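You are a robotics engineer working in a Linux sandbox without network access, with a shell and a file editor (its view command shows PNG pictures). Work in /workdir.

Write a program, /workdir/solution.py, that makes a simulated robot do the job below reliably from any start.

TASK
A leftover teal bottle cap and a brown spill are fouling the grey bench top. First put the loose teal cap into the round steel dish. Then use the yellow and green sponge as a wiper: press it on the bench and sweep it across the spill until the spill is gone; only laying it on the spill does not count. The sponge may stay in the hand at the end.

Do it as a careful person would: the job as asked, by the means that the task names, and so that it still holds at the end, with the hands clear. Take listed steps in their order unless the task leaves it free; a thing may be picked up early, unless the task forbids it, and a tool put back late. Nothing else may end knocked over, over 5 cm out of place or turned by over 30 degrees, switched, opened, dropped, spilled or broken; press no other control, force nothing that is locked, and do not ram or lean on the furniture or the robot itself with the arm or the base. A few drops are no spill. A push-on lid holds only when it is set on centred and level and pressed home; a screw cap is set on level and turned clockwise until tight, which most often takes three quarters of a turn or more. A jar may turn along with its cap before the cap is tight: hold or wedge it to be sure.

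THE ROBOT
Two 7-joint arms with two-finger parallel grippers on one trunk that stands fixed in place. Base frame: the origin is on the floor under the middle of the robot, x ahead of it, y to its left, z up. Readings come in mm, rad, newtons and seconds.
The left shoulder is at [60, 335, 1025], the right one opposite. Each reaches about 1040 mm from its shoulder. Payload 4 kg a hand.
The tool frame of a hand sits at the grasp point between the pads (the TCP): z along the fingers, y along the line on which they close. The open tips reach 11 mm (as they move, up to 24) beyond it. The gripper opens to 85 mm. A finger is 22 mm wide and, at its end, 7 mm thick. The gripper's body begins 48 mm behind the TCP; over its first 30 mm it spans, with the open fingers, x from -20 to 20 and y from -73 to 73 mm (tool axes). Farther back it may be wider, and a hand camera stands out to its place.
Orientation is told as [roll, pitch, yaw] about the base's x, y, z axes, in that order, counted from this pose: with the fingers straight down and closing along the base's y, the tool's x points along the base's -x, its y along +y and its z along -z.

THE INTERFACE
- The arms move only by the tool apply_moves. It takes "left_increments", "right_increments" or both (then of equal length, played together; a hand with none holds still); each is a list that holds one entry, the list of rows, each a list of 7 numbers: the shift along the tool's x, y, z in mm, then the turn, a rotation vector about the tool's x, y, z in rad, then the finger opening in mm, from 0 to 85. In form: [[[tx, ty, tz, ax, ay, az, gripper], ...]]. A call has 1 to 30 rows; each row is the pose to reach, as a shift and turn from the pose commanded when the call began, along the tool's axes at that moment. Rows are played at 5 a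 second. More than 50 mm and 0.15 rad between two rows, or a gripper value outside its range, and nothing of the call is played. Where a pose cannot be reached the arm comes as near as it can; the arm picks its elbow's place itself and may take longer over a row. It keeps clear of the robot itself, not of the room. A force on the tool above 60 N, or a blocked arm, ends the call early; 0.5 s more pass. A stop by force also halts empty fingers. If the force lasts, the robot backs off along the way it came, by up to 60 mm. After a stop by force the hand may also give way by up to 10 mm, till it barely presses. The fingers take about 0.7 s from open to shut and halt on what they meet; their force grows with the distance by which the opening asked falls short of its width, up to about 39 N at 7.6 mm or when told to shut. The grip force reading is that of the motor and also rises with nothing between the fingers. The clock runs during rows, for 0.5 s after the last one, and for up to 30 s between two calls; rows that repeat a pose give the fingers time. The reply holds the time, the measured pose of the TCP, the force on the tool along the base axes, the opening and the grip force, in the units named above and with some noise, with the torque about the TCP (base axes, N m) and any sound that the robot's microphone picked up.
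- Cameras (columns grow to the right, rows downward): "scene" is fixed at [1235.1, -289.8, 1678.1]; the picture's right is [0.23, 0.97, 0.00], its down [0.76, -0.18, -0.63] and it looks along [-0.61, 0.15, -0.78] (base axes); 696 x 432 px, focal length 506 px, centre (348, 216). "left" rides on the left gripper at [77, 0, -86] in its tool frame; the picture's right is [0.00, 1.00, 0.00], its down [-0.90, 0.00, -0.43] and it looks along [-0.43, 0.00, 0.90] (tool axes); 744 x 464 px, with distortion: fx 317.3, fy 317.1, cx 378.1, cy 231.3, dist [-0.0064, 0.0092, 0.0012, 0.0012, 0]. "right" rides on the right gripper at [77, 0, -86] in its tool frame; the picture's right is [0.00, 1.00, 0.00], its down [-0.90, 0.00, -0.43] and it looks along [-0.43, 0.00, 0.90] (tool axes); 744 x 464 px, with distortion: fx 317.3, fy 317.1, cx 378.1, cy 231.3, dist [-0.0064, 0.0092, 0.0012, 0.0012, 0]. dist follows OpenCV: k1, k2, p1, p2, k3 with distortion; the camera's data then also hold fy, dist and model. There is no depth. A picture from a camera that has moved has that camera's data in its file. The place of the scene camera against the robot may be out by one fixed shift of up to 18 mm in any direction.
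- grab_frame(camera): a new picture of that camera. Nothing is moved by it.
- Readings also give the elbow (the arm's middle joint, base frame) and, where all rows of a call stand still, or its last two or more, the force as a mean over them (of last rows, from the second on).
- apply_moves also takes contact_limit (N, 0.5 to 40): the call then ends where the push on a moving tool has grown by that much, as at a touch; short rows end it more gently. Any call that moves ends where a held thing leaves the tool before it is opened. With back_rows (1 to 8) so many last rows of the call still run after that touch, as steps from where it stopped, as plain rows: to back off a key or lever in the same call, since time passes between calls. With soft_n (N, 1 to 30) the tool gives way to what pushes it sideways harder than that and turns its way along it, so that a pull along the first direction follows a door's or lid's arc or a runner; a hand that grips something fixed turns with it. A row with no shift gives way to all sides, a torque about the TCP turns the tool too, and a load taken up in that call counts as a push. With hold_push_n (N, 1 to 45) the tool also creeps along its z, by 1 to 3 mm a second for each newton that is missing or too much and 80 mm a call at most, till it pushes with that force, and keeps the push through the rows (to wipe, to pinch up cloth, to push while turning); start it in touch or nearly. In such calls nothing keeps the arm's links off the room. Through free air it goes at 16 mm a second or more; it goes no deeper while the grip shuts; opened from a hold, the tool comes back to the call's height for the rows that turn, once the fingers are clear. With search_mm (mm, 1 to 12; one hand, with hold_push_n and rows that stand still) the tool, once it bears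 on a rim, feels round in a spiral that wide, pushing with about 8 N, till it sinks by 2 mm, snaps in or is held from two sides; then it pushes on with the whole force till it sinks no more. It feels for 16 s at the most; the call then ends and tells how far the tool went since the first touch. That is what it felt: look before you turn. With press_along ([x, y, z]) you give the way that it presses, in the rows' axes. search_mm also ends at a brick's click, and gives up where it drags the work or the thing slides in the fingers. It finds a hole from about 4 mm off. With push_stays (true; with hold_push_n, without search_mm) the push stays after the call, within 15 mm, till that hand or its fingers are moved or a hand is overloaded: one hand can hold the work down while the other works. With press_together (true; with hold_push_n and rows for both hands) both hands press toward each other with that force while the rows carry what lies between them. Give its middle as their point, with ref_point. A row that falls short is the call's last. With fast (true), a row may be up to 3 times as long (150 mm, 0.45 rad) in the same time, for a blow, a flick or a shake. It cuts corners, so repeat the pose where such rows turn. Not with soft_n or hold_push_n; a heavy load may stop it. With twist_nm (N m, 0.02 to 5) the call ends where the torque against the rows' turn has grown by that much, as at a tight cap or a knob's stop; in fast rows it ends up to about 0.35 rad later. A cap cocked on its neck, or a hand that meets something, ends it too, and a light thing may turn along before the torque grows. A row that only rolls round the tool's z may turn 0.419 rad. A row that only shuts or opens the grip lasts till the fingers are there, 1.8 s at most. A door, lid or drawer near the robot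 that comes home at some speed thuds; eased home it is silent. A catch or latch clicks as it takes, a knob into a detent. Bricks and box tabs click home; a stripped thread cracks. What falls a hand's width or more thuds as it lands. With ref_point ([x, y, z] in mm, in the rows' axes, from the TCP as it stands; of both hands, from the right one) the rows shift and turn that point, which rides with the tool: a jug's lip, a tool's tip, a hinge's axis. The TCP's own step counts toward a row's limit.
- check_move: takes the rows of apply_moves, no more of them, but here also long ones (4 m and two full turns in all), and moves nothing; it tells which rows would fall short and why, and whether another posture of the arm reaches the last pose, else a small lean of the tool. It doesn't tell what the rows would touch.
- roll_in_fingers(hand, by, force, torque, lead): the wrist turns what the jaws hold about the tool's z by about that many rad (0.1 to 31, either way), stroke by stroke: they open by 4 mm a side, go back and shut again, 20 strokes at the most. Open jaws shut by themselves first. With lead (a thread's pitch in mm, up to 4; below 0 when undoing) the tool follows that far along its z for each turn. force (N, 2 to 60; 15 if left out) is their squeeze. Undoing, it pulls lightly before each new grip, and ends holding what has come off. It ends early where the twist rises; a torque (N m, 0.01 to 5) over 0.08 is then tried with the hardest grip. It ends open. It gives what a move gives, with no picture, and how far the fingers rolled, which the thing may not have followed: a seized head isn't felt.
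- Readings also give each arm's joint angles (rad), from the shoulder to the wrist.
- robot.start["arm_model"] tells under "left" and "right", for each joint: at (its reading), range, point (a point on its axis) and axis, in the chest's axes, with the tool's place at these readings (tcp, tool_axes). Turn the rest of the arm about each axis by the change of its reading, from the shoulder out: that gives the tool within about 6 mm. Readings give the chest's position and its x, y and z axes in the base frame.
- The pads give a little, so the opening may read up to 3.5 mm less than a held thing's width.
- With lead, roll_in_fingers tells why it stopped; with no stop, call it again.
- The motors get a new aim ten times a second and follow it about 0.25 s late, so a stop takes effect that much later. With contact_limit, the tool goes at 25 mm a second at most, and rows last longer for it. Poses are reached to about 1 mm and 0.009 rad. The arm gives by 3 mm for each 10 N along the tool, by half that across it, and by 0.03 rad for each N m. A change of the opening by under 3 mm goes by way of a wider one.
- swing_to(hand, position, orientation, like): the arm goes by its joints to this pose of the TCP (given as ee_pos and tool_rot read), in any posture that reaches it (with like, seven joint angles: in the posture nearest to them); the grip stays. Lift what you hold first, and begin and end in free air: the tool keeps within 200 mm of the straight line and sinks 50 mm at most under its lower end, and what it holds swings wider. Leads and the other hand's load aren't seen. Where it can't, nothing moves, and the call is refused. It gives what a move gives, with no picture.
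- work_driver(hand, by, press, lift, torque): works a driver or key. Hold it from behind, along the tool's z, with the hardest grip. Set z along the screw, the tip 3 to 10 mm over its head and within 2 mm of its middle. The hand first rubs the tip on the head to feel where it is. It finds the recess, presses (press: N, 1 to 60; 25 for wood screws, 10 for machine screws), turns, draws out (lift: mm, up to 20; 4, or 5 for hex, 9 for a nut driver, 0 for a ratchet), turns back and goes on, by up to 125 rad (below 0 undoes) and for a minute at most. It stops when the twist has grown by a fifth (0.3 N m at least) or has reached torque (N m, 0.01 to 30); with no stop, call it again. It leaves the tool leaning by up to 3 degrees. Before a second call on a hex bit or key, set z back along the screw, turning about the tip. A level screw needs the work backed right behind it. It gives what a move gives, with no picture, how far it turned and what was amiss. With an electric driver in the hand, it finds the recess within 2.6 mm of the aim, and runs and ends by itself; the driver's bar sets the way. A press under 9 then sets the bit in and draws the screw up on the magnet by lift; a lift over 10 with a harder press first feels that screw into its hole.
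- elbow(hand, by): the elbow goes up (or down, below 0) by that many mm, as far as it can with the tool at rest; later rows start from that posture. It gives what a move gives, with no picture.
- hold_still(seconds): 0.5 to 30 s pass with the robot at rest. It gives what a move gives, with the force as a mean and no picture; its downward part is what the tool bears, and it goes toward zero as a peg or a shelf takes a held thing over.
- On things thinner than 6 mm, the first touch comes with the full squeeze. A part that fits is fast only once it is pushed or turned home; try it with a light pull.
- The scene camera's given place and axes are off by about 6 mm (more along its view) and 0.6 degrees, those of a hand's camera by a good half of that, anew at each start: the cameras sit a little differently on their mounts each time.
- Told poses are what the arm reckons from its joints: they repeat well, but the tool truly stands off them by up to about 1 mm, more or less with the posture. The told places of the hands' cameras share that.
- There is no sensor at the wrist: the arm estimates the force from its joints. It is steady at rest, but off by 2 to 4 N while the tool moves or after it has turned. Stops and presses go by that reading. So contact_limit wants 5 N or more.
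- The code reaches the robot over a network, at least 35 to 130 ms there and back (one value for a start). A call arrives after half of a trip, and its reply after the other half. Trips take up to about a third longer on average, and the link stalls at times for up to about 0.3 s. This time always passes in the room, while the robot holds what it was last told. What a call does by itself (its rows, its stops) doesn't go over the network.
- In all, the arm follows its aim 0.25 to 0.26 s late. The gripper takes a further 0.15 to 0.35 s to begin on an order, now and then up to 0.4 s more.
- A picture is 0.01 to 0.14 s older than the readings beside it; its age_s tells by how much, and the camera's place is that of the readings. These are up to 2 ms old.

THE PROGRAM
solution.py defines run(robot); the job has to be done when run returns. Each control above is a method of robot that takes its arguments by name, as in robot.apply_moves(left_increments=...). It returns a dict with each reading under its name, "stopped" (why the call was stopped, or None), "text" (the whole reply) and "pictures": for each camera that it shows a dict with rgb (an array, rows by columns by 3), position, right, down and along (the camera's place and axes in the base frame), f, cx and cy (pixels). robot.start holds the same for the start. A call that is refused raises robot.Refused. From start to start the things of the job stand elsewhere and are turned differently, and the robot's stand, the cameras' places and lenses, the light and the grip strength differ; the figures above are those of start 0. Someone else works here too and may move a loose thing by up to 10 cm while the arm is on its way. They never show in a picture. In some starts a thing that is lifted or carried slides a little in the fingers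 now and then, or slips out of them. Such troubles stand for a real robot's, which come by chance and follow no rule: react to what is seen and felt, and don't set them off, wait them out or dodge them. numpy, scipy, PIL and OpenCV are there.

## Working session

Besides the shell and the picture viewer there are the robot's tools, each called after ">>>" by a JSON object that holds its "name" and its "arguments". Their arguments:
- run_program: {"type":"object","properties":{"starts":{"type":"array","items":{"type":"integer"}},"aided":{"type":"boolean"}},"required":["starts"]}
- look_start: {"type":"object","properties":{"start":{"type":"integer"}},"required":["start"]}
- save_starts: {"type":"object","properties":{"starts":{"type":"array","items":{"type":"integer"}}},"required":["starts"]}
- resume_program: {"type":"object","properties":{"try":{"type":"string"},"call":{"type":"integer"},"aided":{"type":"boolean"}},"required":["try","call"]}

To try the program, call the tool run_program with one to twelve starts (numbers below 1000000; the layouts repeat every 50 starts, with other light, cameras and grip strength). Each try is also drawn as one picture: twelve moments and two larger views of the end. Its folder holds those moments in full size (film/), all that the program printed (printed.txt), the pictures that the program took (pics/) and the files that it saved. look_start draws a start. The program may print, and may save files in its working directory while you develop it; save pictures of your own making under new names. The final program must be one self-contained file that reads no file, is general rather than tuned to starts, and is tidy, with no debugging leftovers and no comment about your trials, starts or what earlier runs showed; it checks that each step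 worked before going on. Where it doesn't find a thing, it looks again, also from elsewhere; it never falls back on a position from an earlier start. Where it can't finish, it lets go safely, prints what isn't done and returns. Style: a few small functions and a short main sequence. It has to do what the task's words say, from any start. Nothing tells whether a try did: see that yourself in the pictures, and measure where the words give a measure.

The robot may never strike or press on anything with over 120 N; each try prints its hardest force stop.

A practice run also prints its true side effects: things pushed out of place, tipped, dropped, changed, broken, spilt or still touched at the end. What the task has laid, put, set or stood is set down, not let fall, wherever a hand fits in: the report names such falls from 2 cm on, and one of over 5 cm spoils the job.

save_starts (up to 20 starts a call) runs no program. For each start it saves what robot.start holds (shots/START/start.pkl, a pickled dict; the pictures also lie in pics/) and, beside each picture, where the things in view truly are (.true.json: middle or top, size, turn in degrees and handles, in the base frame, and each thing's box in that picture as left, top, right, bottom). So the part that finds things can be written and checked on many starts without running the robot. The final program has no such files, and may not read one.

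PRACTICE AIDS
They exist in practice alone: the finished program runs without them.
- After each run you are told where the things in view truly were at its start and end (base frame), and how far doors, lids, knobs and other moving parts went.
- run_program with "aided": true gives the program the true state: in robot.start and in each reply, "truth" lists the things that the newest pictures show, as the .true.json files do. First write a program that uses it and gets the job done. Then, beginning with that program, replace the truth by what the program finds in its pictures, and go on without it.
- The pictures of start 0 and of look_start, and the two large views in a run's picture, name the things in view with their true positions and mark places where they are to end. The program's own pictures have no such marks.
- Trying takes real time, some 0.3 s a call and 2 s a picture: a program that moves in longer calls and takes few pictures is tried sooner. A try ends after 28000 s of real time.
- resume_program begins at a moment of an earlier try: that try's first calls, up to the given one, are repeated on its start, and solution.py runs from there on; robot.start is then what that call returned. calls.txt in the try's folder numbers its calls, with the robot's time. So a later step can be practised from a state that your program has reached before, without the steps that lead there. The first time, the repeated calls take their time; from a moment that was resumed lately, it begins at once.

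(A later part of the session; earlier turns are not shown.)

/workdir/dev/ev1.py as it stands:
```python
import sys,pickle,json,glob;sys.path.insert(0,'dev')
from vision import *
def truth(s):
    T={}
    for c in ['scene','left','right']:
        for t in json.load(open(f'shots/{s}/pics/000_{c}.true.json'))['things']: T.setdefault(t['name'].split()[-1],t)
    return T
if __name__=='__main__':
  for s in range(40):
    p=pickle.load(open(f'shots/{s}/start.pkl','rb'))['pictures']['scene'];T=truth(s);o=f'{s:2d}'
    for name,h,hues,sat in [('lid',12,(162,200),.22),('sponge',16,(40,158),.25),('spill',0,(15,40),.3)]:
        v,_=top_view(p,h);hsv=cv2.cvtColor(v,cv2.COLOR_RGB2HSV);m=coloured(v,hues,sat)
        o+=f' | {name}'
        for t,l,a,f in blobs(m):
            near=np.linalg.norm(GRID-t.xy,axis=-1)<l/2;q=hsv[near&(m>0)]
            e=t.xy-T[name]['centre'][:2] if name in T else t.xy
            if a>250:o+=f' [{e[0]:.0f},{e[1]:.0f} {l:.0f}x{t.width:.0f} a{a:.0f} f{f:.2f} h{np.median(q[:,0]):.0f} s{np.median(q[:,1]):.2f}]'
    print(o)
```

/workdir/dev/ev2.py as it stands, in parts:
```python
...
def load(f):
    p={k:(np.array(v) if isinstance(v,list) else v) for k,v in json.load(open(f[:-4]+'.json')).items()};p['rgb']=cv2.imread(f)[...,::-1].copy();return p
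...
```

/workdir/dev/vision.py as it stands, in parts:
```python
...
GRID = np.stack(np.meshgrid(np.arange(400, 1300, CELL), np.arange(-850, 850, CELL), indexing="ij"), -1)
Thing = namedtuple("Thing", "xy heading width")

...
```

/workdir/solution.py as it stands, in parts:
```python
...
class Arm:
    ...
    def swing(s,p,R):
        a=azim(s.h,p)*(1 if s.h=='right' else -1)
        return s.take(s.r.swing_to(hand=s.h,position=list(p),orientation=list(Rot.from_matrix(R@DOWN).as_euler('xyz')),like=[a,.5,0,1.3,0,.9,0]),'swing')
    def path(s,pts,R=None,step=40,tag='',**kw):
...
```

View /workdir/dev/t.png

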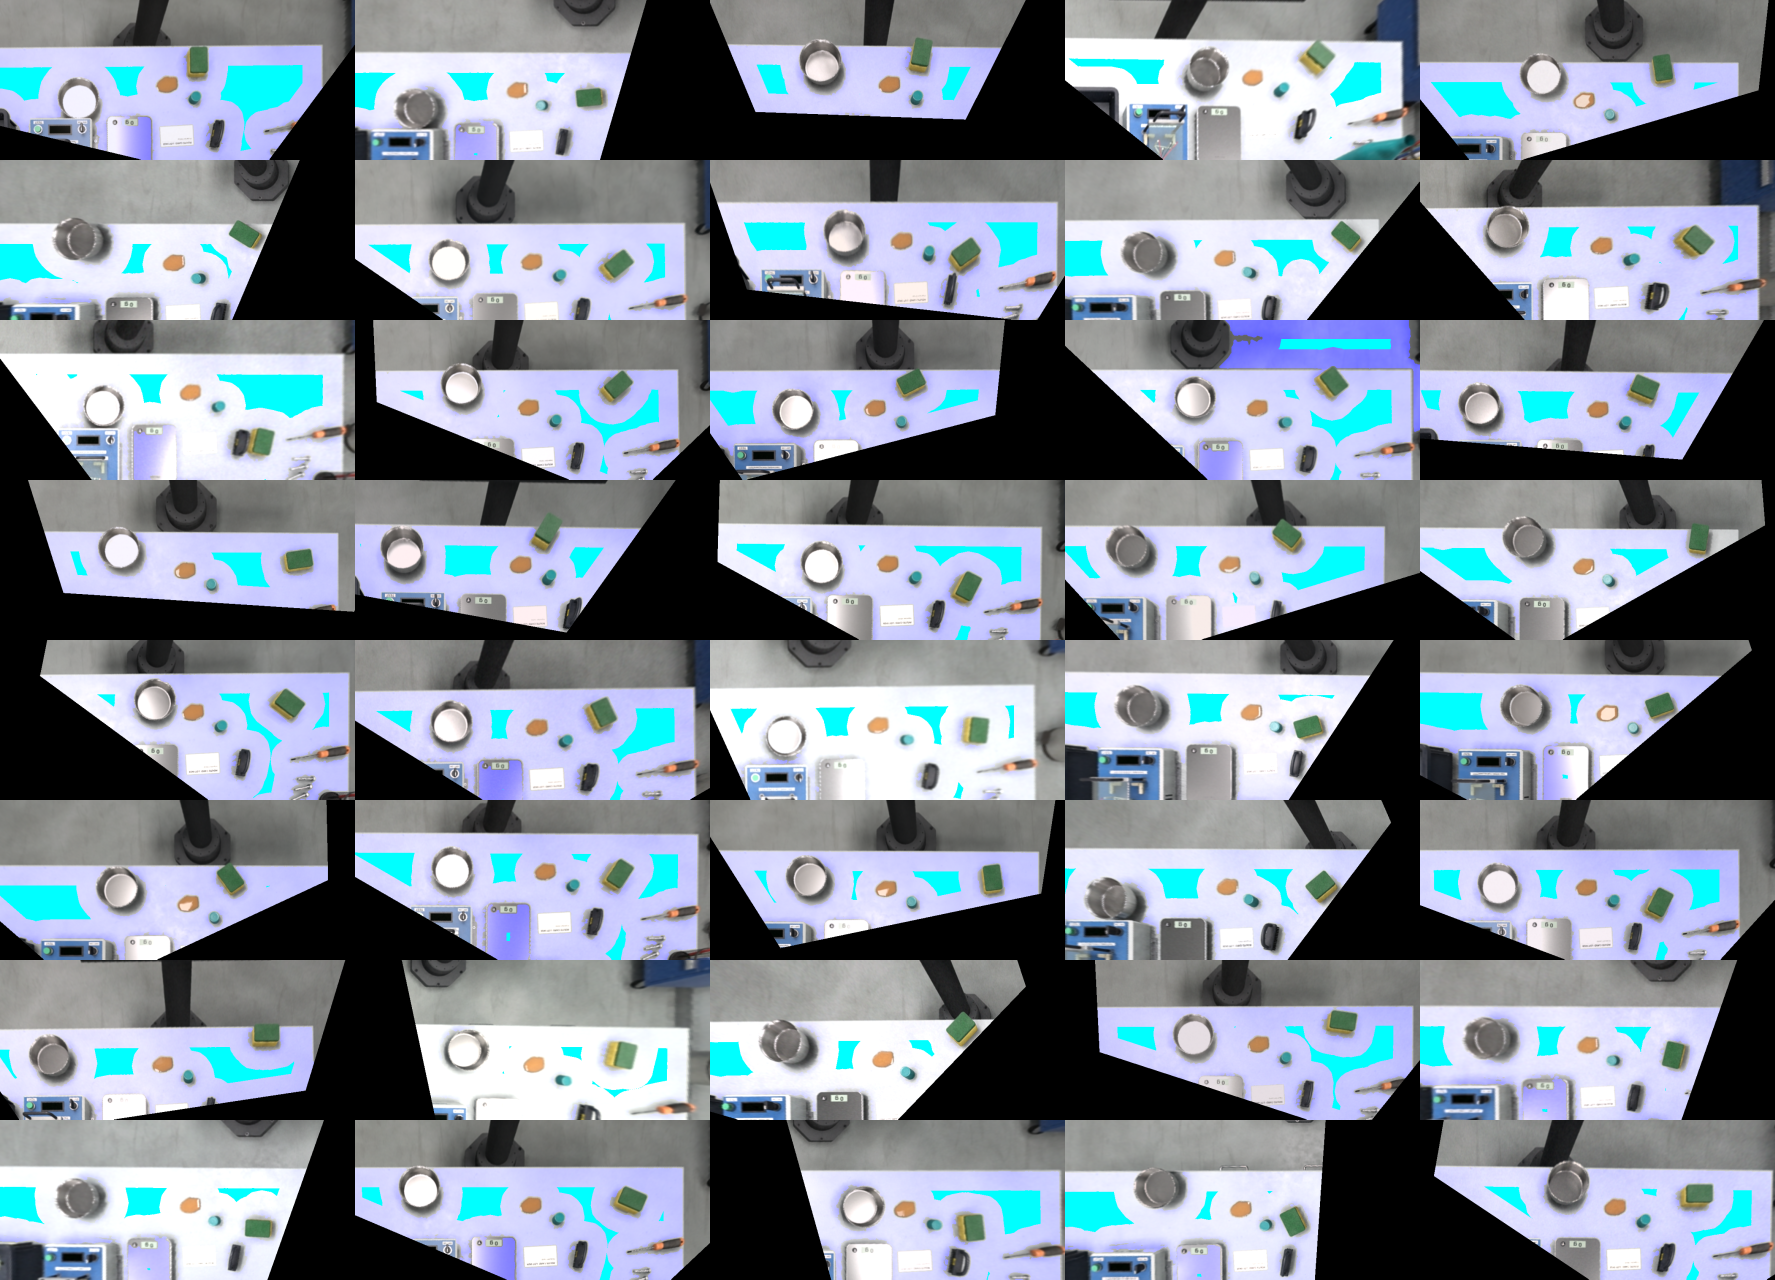

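```bash
cd /workdir; cat > dev/final.py <<'E'
"""Put the teal cap into the steel dish, then wipe the brown spill off the bench with the sponge.

The scene camera tells roughly where a thing is, a hand's camera tells it exactly, and heights are felt.
Lengths are in mm, angles in rad and forces in N; places are in the base frame.
"""
import itertools
from collections import namedtuple

import cv2
import numpy as np
from scipy.signal import fftconvolve
from scipy.spatial.transform import Rotation

SHOULDER = {"left": np.array([60.0, 335.0, 1025.0]), "right": np.array([60.0, -335.0, 1025.0])}
ARM_REACH = 718.0                          # shoulder to wrist, the elbow still a little bent
HAND_LENGTH = 309.5                        # wrist to TCP
FINGERS_DOWN = np.diag([-1.0, 1.0, -1.0])  # the tool's axes when its orientation reads zero
UP = np.array([0.0, 0.0, 1.0])
LEANS = np.radians(np.arange(30, 49))
ROLLS = np.radians(np.arange(-28, 29, 2))

BENCH = 860.0                              # nominal height of the bench top
CAP_HEIGHT, SPONGE_HEIGHT = 24.0, 32.0
DISH_RIM, DISH_FLOOR = (72.0, 42.0), (66.0, 2.0)  # radius and height
HOVER, CAP_CARRY = 68.0, 56.0              # lifts that clear the things on the bench and the dish's rim
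WIPE_PUSH = 8.0

CELL = 1.5                                 # pictures are redrawn as maps with cells of this size
GRID = np.stack(np.meshgrid(np.arange(420, 1200, CELL), np.arange(-800, 800, CELL), indexing="ij"), -1)

Thing = namedtuple("Thing", "xy heading width", defaults=(0.0, 0.0))
Grasp = namedtuple("Grasp", "xy azimuth lean roll")


class Setback(Exception):
    """A step did not work out."""


# ---------------------------------------------------------------- seeing

def distance(a, b):
    return np.linalg.norm(a - b, axis=-1)


def within_reach(xy):
    return np.min([distance(xy, shoulder[:2]) for shoulder in SHOULDER.values()], axis=0) < 980


def top_view(picture, height):
    """The white-balanced picture as a map of the level plane at this height over the bench; unseen cells are 0."""
    rgb = cv2.GaussianBlur(picture["rgb"].astype(np.float32) + 1, (0, 0), 0.7)
    grey = rgb.mean(2)
    low, high = np.percentile(grey, [60, 90])
    rgb /= np.median(rgb[(grey >= low) & (grey <= high)], axis=0)
    ray = np.dstack([GRID, np.full(GRID.shape[:2], BENCH + height)]) - picture["position"]
    depth = np.maximum(ray @ picture["along"], 1.0)
    x, y = (np.clip(ray @ picture[axis] / depth, -2, 2).astype(np.float32) for axis in ("right", "down"))
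    k1, k2, p1, p2, k3 = picture.get("dist", np.zeros(5))
    r2 = x * x + y * y
    gain = 1 + r2 * (k1 + r2 * (k2 + r2 * k3))
    u = picture["cx"] + picture["f"] * (x * gain + 2 * p1 * x * y + p2 * (r2 + 2 * x * x))
    v = picture["cy"] + picture.get("fy", picture["f"]) * (y * gain + 2 * p2 * x * y + p1 * (r2 + 2 * y * y))
    return cv2.remap(rgb, u.astype(np.float32), v.astype(np.float32), cv2.INTER_LINEAR)


def disk(radius):
    return cv2.getStructuringElement(cv2.MORPH_ELLIPSE, (2 * round(radius / CELL) + 1,) * 2)


def coloured(view, hues, saturation, value=0.1):
    """Mask of the cells in this range of hue (degrees), without specks."""
    h, s, v = cv2.split(cv2.cvtColor(view, cv2.COLOR_RGB2HSV))
    mask = (h > hues[0]) & (h < hues[1]) & (s > saturation) & (v > value)
    return cv2.morphologyEx(mask.astype(np.uint8), cv2.MORPH_OPEN, disk(1.5))


def largest_patch(mask, widths, lengths, least_fill):
    """The largest patch within reach that has such a width and length and fills enough of its hull, or None."""
    best, best_area = None, 0.0
    mask = cv2.morphologyEx(mask, cv2.MORPH_CLOSE, disk(5))
    for contour in cv2.findContours(mask, cv2.RETR_EXTERNAL, cv2.CHAIN_APPROX_NONE)[0]:
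        hull = cv2.convexHull(GRID[contour[:, 0, 1], contour[:, 0, 0]].astype(np.float32))
        _, (a, b), angle = cv2.minAreaRect(hull)
        if not (widths[0] < min(a, b) < widths[1] and lengths[0] < max(a, b) < lengths[1]):
            continue
        moments = cv2.moments(hull)
        area, xy = moments["m00"], np.array([moments["m10"], moments["m01"]]) / moments["m00"]
        if area > best_area and within_reach(xy) and cv2.contourArea(contour) * CELL ** 2 > least_fill * area:
            best, best_area = Thing(xy, np.radians(angle + 90 * (b > a)), min(a, b)), area
    return best


def circle_map(picture, radius, height):
    """For each cell, the share of a level circle around it that shows as an edge."""
    grey = top_view(picture, height).mean(2)
    seen = cv2.erode((grey > 0).astype(np.uint8), disk(8))
    grey = cv2.GaussianBlur(grey, (0, 0), 1.0)
    slope = seen * (cv2.Sobel(grey, -1, 0, 1) + 1j * cv2.Sobel(grey, -1, 1, 0)) / (8 * CELL)
    edges = slope ** 2 / (abs(slope) ** 2 + 0.015 ** 2)
    steps = np.arange(-60, 61) * CELL
    offset = steps[:, None] + 1j * steps
    ring = np.exp(-((abs(offset) - radius) / 2) ** 2)
    return fftconvolve(edges, ring / ring.sum() * np.exp(-2j * np.angle(offset)), "same").real.clip(0)


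def find_dish(picture):
    score = np.sqrt(circle_map(picture, *DISH_RIM) * circle_map(picture, *DISH_FLOOR)) * within_reach(GRID)
    return Thing(GRID.reshape(-1, 2)[score.argmax()]) if score.max() > 0.3 else None


def find_cap(picture):
    """Green blurred into blue looks teal too, so the fringe of blue things is left out."""
    view = top_view(picture, CAP_HEIGHT / 2)
    blue = cv2.dilate(cv2.erode(coloured(view, (205, 240), 0.4, 0.3), disk(3)), disk(23))
    cap = largest_patch(coloured(view, (168, 198), 0.16) & ~blue, (20, 58), (32, 85), 0.75)
    return cap and Thing(cap.xy)


def sponge_mask(view):
    return coloured(view, (40, 158), 0.17)


def find_sponge(picture):
    return largest_patch(sponge_mask(top_view(picture, SPONGE_HEIGHT / 2)), (25, 125), (70, 160), 0.7)


def brown_mask(picture):
    view = top_view(picture, 0)
    return coloured(view, (23, 38), 0.2, 0.3) & ~cv2.dilate(sponge_mask(view), disk(5))


def find_spill(picture):
    return largest_patch(brown_mask(picture), (35, 200), (50, 200), 0.0)


# ---------------------------------------------------------------- moving

def pose(grasp, lift=0.0):
    """TCP and tool axes that put the pads low over grasp.xy.

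    The fingers lean out toward the azimuth, which adds reach, with the hand's camera on the upper side.
    """
    frame = Rotation.from_euler("ZXY", [grasp.azimuth, grasp.roll, -grasp.lean]).as_matrix() @ np.diag([1, -1, -1])
    return np.append(grasp.xy, BENCH + 15 + lift) + 13 * frame[:, 2] / frame[2, 2], frame


def direction(azimuth):
    return np.array([np.cos(azimuth), np.sin(azimuth)])


def angle_between(a, b, period=2 * np.pi):
    return abs((a - b + period / 2) % period - period / 2)


class Arm:
    def __init__(self, robot, hand):
        self.robot, self.hand, self.shoulder = robot, hand, SHOULDER[hand]
        self.opening = 85.0
        self.held = None  # the grasp by which the thing in the hand was picked up
        self.home = Grasp(np.array([470.0, self.shoulder[1]]), 0.0, LEANS[0], 0.0)
        self.read(robot.start)

    def read(self, reply):
        self.position = np.array(reply[f"{self.hand}_ee_pos"])
        self.frame = Rotation.from_euler("xyz", reply[f"{self.hand}_tool_rot"]).as_matrix() @ FINGERS_DOWN
        self.gripping = reply[f"{self.hand}_width"] > 15 and reply[f"{self.hand}_finger_force"] > 2
        if self.held and not self.gripping:
            self.held = None
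            raise Setback("it slipped out of the fingers")

    def look(self, camera=None):
        camera = camera or self.hand
        return self.robot.grab_frame(camera=camera)["pictures"][camera]

    def bearing(self, xy):
        return np.arctan2(xy[1] - self.shoulder[1], xy[0] - self.shoulder[0])

    def overreach(self, grasp, lift=30.0):
        point, frame = pose(grasp, lift)
        return max(0.0, distance(point - HAND_LENGTH * frame[:, 2], self.shoulder) - ARM_REACH)

    def plan(self, xy, azimuths=None, least_lean=0.0, rolls=(0.0,)):
        """The grasp at xy that is in reach with the least roll, lean and turning, or else the nearest to it."""
        facing = np.arctan2(self.frame[1, 0], self.frame[0, 0])
        choices = itertools.product(azimuths or [self.bearing(xy)], LEANS[LEANS >= least_lean], rolls)
        return min((Grasp(xy, *choice) for choice in choices),
                   key=lambda g: self.overreach(g) + 4 * abs(g.roll) + g.lean + 0.1 * angle_between(g.azimuth, facing))

    def play(self, poses, **options):
        """Run through the poses; True if that ended early at the touch that was asked for."""
        for first in range(0, len(poses), 30):
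            rows = [[*(self.frame.T @ (point - self.position)), *Rotation.from_matrix(self.frame.T @ frame).as_rotvec(),
                     self.opening] for point, frame in poses[first:first + 30]]
            reply = self.robot.apply_moves(**{f"{self.hand}_increments": [np.array(rows).tolist()]}, **options)
            self.read(reply)
            if reply["stopped"]:
                if "contact_limit" not in options:
                    raise Setback(reply["stopped"])
                return True
        return False

    def move(self, point, frame=None, step=35.0, **options):
        turn = Rotation.from_matrix(self.frame.T @ (self.frame if frame is None else frame)).as_rotvec()
        count = int(max(distance(point, self.position) / step, np.linalg.norm(turn) / 0.12)) + 1
        return self.play([(self.position + (point - self.position) * share,
                           self.frame @ Rotation.from_rotvec(turn * share).as_matrix())
                          for share in np.arange(1, count + 1) / count], **options)

    def grip(self, opening):
        self.opening = opening
        self.play([(self.position, self.frame)] * 3)

    def rise(self, lift):
        """Go straight up to at least this lift."""
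        missing = pose(self.home, lift)[0][2] - self.position[2]
        if missing > 3:
            self.move(self.position + missing * UP, step=20.0)

    def hover(self, grasp, lift=HOVER):
        """Go to where the hand's camera has a clear view of grasp.xy."""
        back = 40 + 1.1 * self.overreach(grasp, lift)
        self.rise(lift)
        self.move(*pose(grasp._replace(xy=grasp.xy - back * direction(self.bearing(grasp.xy))), lift))

    def touch_down(self, grasp, start, highest, force=7.0):
        """Go down over grasp.xy from the lift `start` till something is felt, which must be below `highest`."""
        point, frame = pose(grasp)
        self.move(point + start * UP, frame, step=20.0)
        if distance(self.position, point + start * UP) > 8:
            raise Setback("the place is out of reach")
        if not self.move(point - 25 * UP, frame, step=5.0, contact_limit=force):
            raise Setback("nothing was felt under the hand")
        if self.position[2] > point[2] + highest:
            raise Setback("something is in the way of the hand")

    def unfold(self):
        """Swing to the home pose, with the elbow up and the last joint in the middle of its range."""
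        point, frame = pose(self.home, 190)
        self.read(self.robot.swing_to(hand=self.hand, position=point.tolist(), like=[0, 0, 0, 1.9, 0, 0.8, 0],
                                      orientation=Rotation.from_matrix(frame @ FINGERS_DOWN).as_euler("xyz").tolist()))

    def park(self):
        self.rise(HOVER)
        self.move(*pose(self.home, 190))


# ---------------------------------------------------------------- handling things

def nearest(arms, xy):
    return sorted(arms, key=lambda arm: distance(arm.shoulder[:2], xy))


def search(arm, find):
    """Find a thing with the scene camera, or else from several places over the bench."""
    thing = find(arm.look("scene"))
    for side in (1.2, 0.45, -0.3):
        if thing is None:
            arm.rise(HOVER)
            arm.move(*pose(arm.plan(np.array([650.0, side * arm.shoulder[1]])), 170))
            thing = find(arm.look()) or find(arm.look("scene"))
    if thing is None:
        raise Setback(f"the {find.__name__.removeprefix('find_')} is nowhere to be seen")
    return thing


def home_in(arm, find, thing, plan, lift=HOVER):
    """Hover by the thing, following it if it has moved, till the hand's camera confirms its place."""
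    for _ in range(6):
        arm.hover(plan(thing), lift)
        seen = find(arm.look())
        if seen and distance(seen.xy, thing.xy) < 10 and angle_between(seen.heading, thing.heading, np.pi) < 0.15:
            return seen
        thing = seen or search(arm, find)
    raise Setback("the hand's camera does not confirm the place")


def pick_up(arm, grasp, opening, squeeze, clearance):
    """Feel for the bench with the open fingers around the thing, rise by the clearance and close them."""
    arm.opening = opening
    arm.touch_down(grasp, 32, 6 + 45 * abs(np.sin(grasp.roll)))
    arm.move(arm.position + clearance * UP)
    arm.grip(squeeze)
    if not arm.gripping:
        arm.grip(opening)
        raise Setback("the fingers closed on nothing")
    arm.held = grasp


def set_down(arm, grasp, lift, highest):
    """Lower the held thing till it stands, let go of it and rise."""
    arm.touch_down(grasp, lift, highest)
    arm.held = None
    arm.grip(62 if arm.opening == 0 else 78)
    arm.rise(HOVER)


def put_back(arm):
    """Set the held thing down where it was picked up, in line with the arm."""
    arm.rise(HOVER)
    set_down(arm, arm.plan(arm.held.xy, least_lean=arm.held.lean), HOVER, 30)


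# ---------------------------------------------------------------- the cap

def dish_around_cap(picture):
    cap, dish = find_cap(picture), find_dish(picture)
    return dish if cap and dish and distance(cap.xy, dish.xy) < DISH_FLOOR[0] else None


def pick_up_cap(arm, grasp):
    pick_up(arm, grasp, 64, 0, 8)
    arm.rise(CAP_CARRY)


def bring_cap_closer(helper, cap):
    """With the other arm, move the cap to just beside the spill, where both arms reach."""
    spill = search(helper, find_spill)
    cap = home_in(helper, find_cap, cap, lambda thing: helper.plan(thing.xy))
    pick_up_cap(helper, helper.plan(cap.xy))
    place = Thing(spill.xy + 95 * (cap.xy - spill.xy) / distance(cap.xy, spill.xy))
    set_down(helper, helper.plan(place.xy, least_lean=helper.held.lean), CAP_CARRY, 12)
    helper.park()
    return place


def put_cap_in_dish(arms):
    """Returns the dish, once the cap is seen to lie in it."""
    dish = search(arms[1], find_dish)
    arm, helper = nearest(arms, dish.xy)
    lean = arm.plan(dish.xy).lean

    def plan(thing):
        return arm.plan(thing.xy, least_lean=arm.held.lean if arm.held else lean)

    if not arm.held:
        cap = home_in(arm, find_cap, search(arm, find_cap), plan)
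        if distance(cap.xy, dish.xy) < 150 and (around := dish_around_cap(arm.look())):
            return around
        if arm.overreach(plan(cap)) > 3:
            arm.park()
            cap = home_in(arm, find_cap, bring_cap_closer(helper, cap), plan)
        pick_up_cap(arm, plan(cap))
    dish = home_in(arm, find_dish, dish, plan, CAP_CARRY)
    set_down(arm, plan(dish), CAP_CARRY, 30)
    arm.hover(plan(dish))
    dish = dish_around_cap(arm.look())
    if dish is None:
        raise Setback("the cap is not seen in the dish")
    return dish


# ---------------------------------------------------------------- the spill

def pick_up_sponge(arm, sponge, lean):
    """Grip it across its width, leaning as the wiping needs; a full squeeze would fold it over."""
    def plan(thing):
        ends = [a for a in (thing.heading, thing.heading + np.pi) if angle_between(a, arm.bearing(thing.xy)) < 1.8]
        return arm.plan(thing.xy, ends, lean, ROLLS)

    sponge = home_in(arm, find_sponge, sponge, plan)
    grasp = plan(sponge)
    pick_up(arm, grasp, min(85, sponge.width + 11), min(39, 0.6 * sponge.width),
            max(4, 14 - 40 * abs(np.sin(grasp.roll))))
    arm.rise(HOVER)


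def spill_left(arm, centre, axes):
    """Places of the brown that is left around centre.xy, looked at from two sides if the first shows none."""
    for offset in ([-45, 125], [-110, 95]):
        arm.move(*pose(centre._replace(xy=centre.xy + offset @ axes), HOVER))
        points = GRID[(brown_mask(arm.look()) > 0) & (distance(GRID, centre.xy) < 130)]
        if len(points):
            break
    return points


def clear_of_dish(place, dish):
    """Shift a place of the sponge so that it and the fingers pass the dish; both are given along the sponge's axes."""
    gap = dish - place - np.clip(dish - place, -47, 47)
    return place - gap * max(0.0, (DISH_RIM[0] + 9) / max(np.linalg.norm(gap), 1.0) - 1)


def sweep(arm, centre, axes, points, dish):
    """Press the sponge down beside the points and sweep it sideways over them and back, in overlapping lanes."""
    def over(place):
        return centre._replace(xy=clear_of_dish(place, axes @ dish.xy) @ axes)

    (near, end), (far, begin) = (points @ axes.T).min(0), (points @ axes.T).max(0)
    inset = min(20.0, (far - near) / 2)
    lanes = np.linspace(near + inset, far - inset, 2 + int((far - near) / 100))
    stroke = np.arange(begin + 45, end - 28, -12.0)
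    arm.touch_down(over(np.array([lanes[0], stroke[0]])), HOVER, 28)
    for lane in lanes:
        lift = arm.position[2] - pose(centre)[0][2]
        arm.play([pose(over(np.array([lane, side])), lift) for side in [*stroke, *stroke[-2::-1]]],
                 hold_push_n=WIPE_PUSH, press_along=(-arm.frame[2]).tolist())
    arm.rise(HOVER)


def wipe_spill(arms, spill, dish):
    """Returns once no brown is left; a grip that does not wipe well is given up."""
    arm = next((arm for arm in arms if arm.held), None)
    if arm is None:
        sponge = search(arms[0], find_sponge)
        arm = nearest(arms, sponge.xy)[0]
        pick_up_sponge(arm, sponge, arm.plan(spill.xy + 50 * direction(arm.bearing(spill.xy))).lean)
    centre = arm.plan(spill.xy, least_lean=arm.held.lean)
    across = direction(centre.azimuth + np.pi / 2)
    axes = np.array([direction(centre.azimuth), np.copysign(1, across @ (spill.xy - dish.xy)) * across])
    for sweeps_left in (3, 2, 1, 0):
        points = spill_left(arm, centre, axes)
        if not len(points):
            return
        if sweeps_left:
            sweep(arm, centre, axes, points, dish)
    put_back(arm)
    raise Setback("some of the spill is left")


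# ---------------------------------------------------------------- the job

def attempt(step, arms, *args):
    """Do a step; after a setback, get clear of the bench and begin it anew."""
    for _ in range(7):
        try:
            for arm in arms:
                if arm.held:
                    arm.rise(CAP_CARRY)
                elif distance(arm.position, pose(arm.home, 190)[0]) > 30:
                    arm.park()
            return step(arms, *args)
        except (Setback, arms[0].robot.Refused) as reason:
            print(f"Setback in {step.__name__}: {reason}")
    raise Setback(f"{step.__name__} kept failing")


def run(robot):
    arms = [Arm(robot, hand) for hand in SHOULDER]
    undone = "the cap is not in the dish and the spill is not wiped"
    try:
        for arm in arms:
            arm.unfold()
        dish = attempt(put_cap_in_dish, arms)
        undone = "the spill is not wiped away"
        spill = attempt(lambda arms: search(arms[0], find_spill), arms)
        attempt(wipe_spill, arms, spill, dish)
        print("Done: the cap lies in the dish and the spill is gone.")
    except (Setback, robot.Refused) as reason:
        print(f"Not done: {undone} ({reason}).")
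E
cat > dev/logtail.py <<'E'


class _Log:
    def __init__(s, r): s.r = r; s.start = r.start; s.Refused = r.Refused; s.n = 0; s.last = {}
    def __getattr__(s, name):
        def call(**kw):
            rep = getattr(s.r, name)(**kw); s.n += 1
            h = kw.get('hand') or next((k[:-11] for k in kw if k.endswith('_increments')), None)
            o = f"#{s.n} "
            if h:
                R = Rotation.from_euler('xyz', rep[h + '_tool_rot']).as_matrix() @ FINGERS_DOWN
                o += f"t{rep['time']} {h[0]} {rep[h+'_ee_pos']} az{np.degrees(np.arctan2(R[1,0],R[0,0])):.0f} tilt{np.degrees(np.arccos(-R[2,2])):.0f} F{rep[h+'_ft_force']} w{rep[h+'_width']} f{rep[h+'_finger_force']} q{np.round(rep[h+'_joint angles'],1).tolist()} {[k[:4] for k in kw if k in ('contact_limit','hold_push_n')] or ''}"
                st = rep['stopped']
                if st: o += ' TOUCH' if 'as much as was asked' in st else ' STOP ' + st
                for l in rep['text'].split('\n'):
                    if not l.startswith(('left', 'right', 'time', 'chest', 'stopped')): o += ' || ' + l
            else: o += 'pic ' + kw.get('camera', '')
            for t in rep.get('truth', []):
                if t['name'] in ('lid', 'sponge', 'steel parts dish') and s.last.get(t['name']) != t['centre']:
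                    s.last[t['name']] = t['centre']; o += f" TRUE {t['name'][:5]} {t['centre']} {t.get('tilt','')}"
            print(o); return rep
        return call
def _wrap(fn):
    def w(*a):
        r = fn(*a); print('   ', fn.__name__, None if r is None else (np.round(r.xy, 1).tolist(), round(np.degrees(r.heading)) % 180, round(r.width))); return r
    w.__name__ = fn.__name__; return w
find_cap, find_dish, find_sponge, find_spill = map(_wrap, (find_cap, find_dish, find_sponge, find_spill))
_run = run
def run(robot): _run(_Log(robot))
E
cat > dev/mk.sh <<'E'
#!/bin/sh
cd /workdir; cat dev/final.py dev/logtail.py "$@" > solution.py
E
chmod +x dev/mk.sh; dev/mk.sh
cat > dev/plans.py <<'E'
import sys,pickle,time;sys.path.insert(0,'dev')
from ev1 import truth
from final import *
class R: pass
for s in range(40):
    r=R();r.start=pickle.load(open(f'shots/{s}/start.pkl','rb'));T=truth(s);L,A=Arm(r,'left'),Arm(r,'right')
    L.frame=A.frame=pose(L.home)[1]
    c,d,sp=[np.array(T[k]['centre'][:2]) for k in('lid','dish','sponge')];k=np.array(T['sponge']['corners']);e=max([k[1]-k[0],k[2]-k[1]],key=lambda v:np.linalg.norm(v[:2]));h=np.arctan2(e[1],e[0])
    S=c-[58,100];ln=L.plan(S+50*direction(L.bearing(S))).lean;t=time.time()
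    g=L.plan(sp,[a for a in(h,h+np.pi) if angle_between(a,L.bearing(sp))<1.8],ln,ROLLS)
    print(s,'cap',round(np.degrees(A.plan(c).lean)),'dish',round(np.degrees(A.plan(d).lean)),'wipe',round(np.degrees(ln)),'sponge',np.round(np.degrees(g[1:])),round(L.overreach(g)),'dish-spill',round(distance(S,d)),end='\n' if s%2 else '  | ')
print(time.time()-t)
E
python3 dev/plans.py
```

```text
0 cap 30 dish 30 wipe 30 sponge [ 1. 30.  0.] 0 dish-spill 347  | 1 cap 30 dish 30 wipe 30 sponge [275.  30.   2.] 0 dish-spill 374
2 cap 31 dish 30 wipe 30 sponge [350.  30.   0.] 0 dish-spill 265  | 3 cap 30 dish 30 wipe 30 sponge [49. 30.  0.] 0 dish-spill 206
4 cap 35 dish 30 wipe 35 sponge [ 8. 35.  0.] 0 dish-spill 176  | 5 cap 39 dish 30 wipe 31 sponge [58. 31.  0.] 0 dish-spill 328
6 cap 39 dish 30 wipe 31 sponge [308.  31.   0.] 0 dish-spill 325  | 7 cap 36 dish 30 wipe 30 sponge [306.  30.   0.] 0 dish-spill 216
8 cap 35 dish 30 wipe 35 sponge [49. 35.  0.] 0 dish-spill 274  | 9 cap 31 dish 30 wipe 30 sponge [49. 30.  0.] 0 dish-spill 378
10 cap 30 dish 30 wipe 30 sponge [347.  30.   0.] 0 dish-spill 351  | 11 cap 31 dish 30 wipe 30 sponge [310.  30.   0.] 0 dish-spill 272
12 cap 30 dish 30 wipe 30 sponge [297.  30.   0.] 0 dish-spill 305  | 13 cap 36 dish 30 wipe 30 sponge [38. 30.  0.] 0 dish-spill 251
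14 cap 31 dish 30 wipe 30 sponge [68. 30.  0.] 0 dish-spill 447  | 15 cap 36 dish 30 wipe 30 sponge [98. 30.  0.] 0 dish-spill 251
16 cap 30 dish 30 wipe 30 sponge [330.  30.   0.] 0 dish-spill 446  | 17 cap 31 dish 30 wipe 30 sponge [333.  30.   0.] 0 dish-spill 258
18 cap 30 dish 30 wipe 30 sponge [53. 30.  0.] 0 dish-spill 370  | 19 cap 30 dish 30 wipe 30 sponge [352.  30.   0.] 0 dish-spill 223
20 cap 30 dish 30 wipe 30 sponge [52. 30.  0.] 0 dish-spill 157  | 21 cap 31 dish 30 wipe 30 sponge [24. 30.  0.] 0 dish-spill 334
22 cap 30 dish 30 wipe 30 sponge [353.  30.   0.] 0 dish-spill 368  | 23 cap 30 dish 30 wipe 30 sponge [287.  30.   0.] 0 dish-spill 397
24 cap 30 dish 30 wipe 30 sponge [291.  30.   0.] 0 dish-spill 301  | 25 cap 44 dish 30 wipe 30 sponge [35. 30.  0.] 0 dish-spill 257
26 cap 30 dish 30 wipe 30 sponge [327.  30.   0.] 0 dish-spill 364  | 27 cap 31 dish 30 wipe 30 sponge [ 8. 30.  0.] 0 dish-spill 293
28 cap 30 dish 30 wipe 30 sponge [310.  30.   0.] 0 dish-spill 403  | 29 cap 30 dish 30 wipe 30 sponge [333.  30.   0.] 0 dish-spill 342
30 cap 35 dish 30 wipe 35 sponge [90. 35.  0.] 0 dish-spill 428  | 31 cap 39 dish 30 wipe 31 sponge [347.  31.   0.] 0 dish-spill 287
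32 cap 39 dish 30 wipe 31 sponge [315.  31.   0.] 0 dish-spill 335  | 33 cap 36 dish 30 wipe 30 sponge [82. 30.  0.] 0 dish-spill 254
34 cap 31 dish 30 wipe 30 sponge [346.  30.   0.] 0 dish-spill 348  | 35 cap 36 dish 30 wipe 30 sponge [ 87.  30. -20.] 0 dish-spill 415
36 cap 31 dish 30 wipe 30 sponge [67. 30.  0.] 0 dish-spill 432  | 37 cap 36 dish 30 wipe 30 sponge [ 6. 30.  0.] 0 dish-spill 181
38 cap 31 dish 30 wipe 30 sponge [26. 30.  0.] 0 dish-spill 306  | 39 cap 36 dish 30 wipe 30 sponge [271.  30.   0.] 0 dish-spill 206
0.06117534637451172
```

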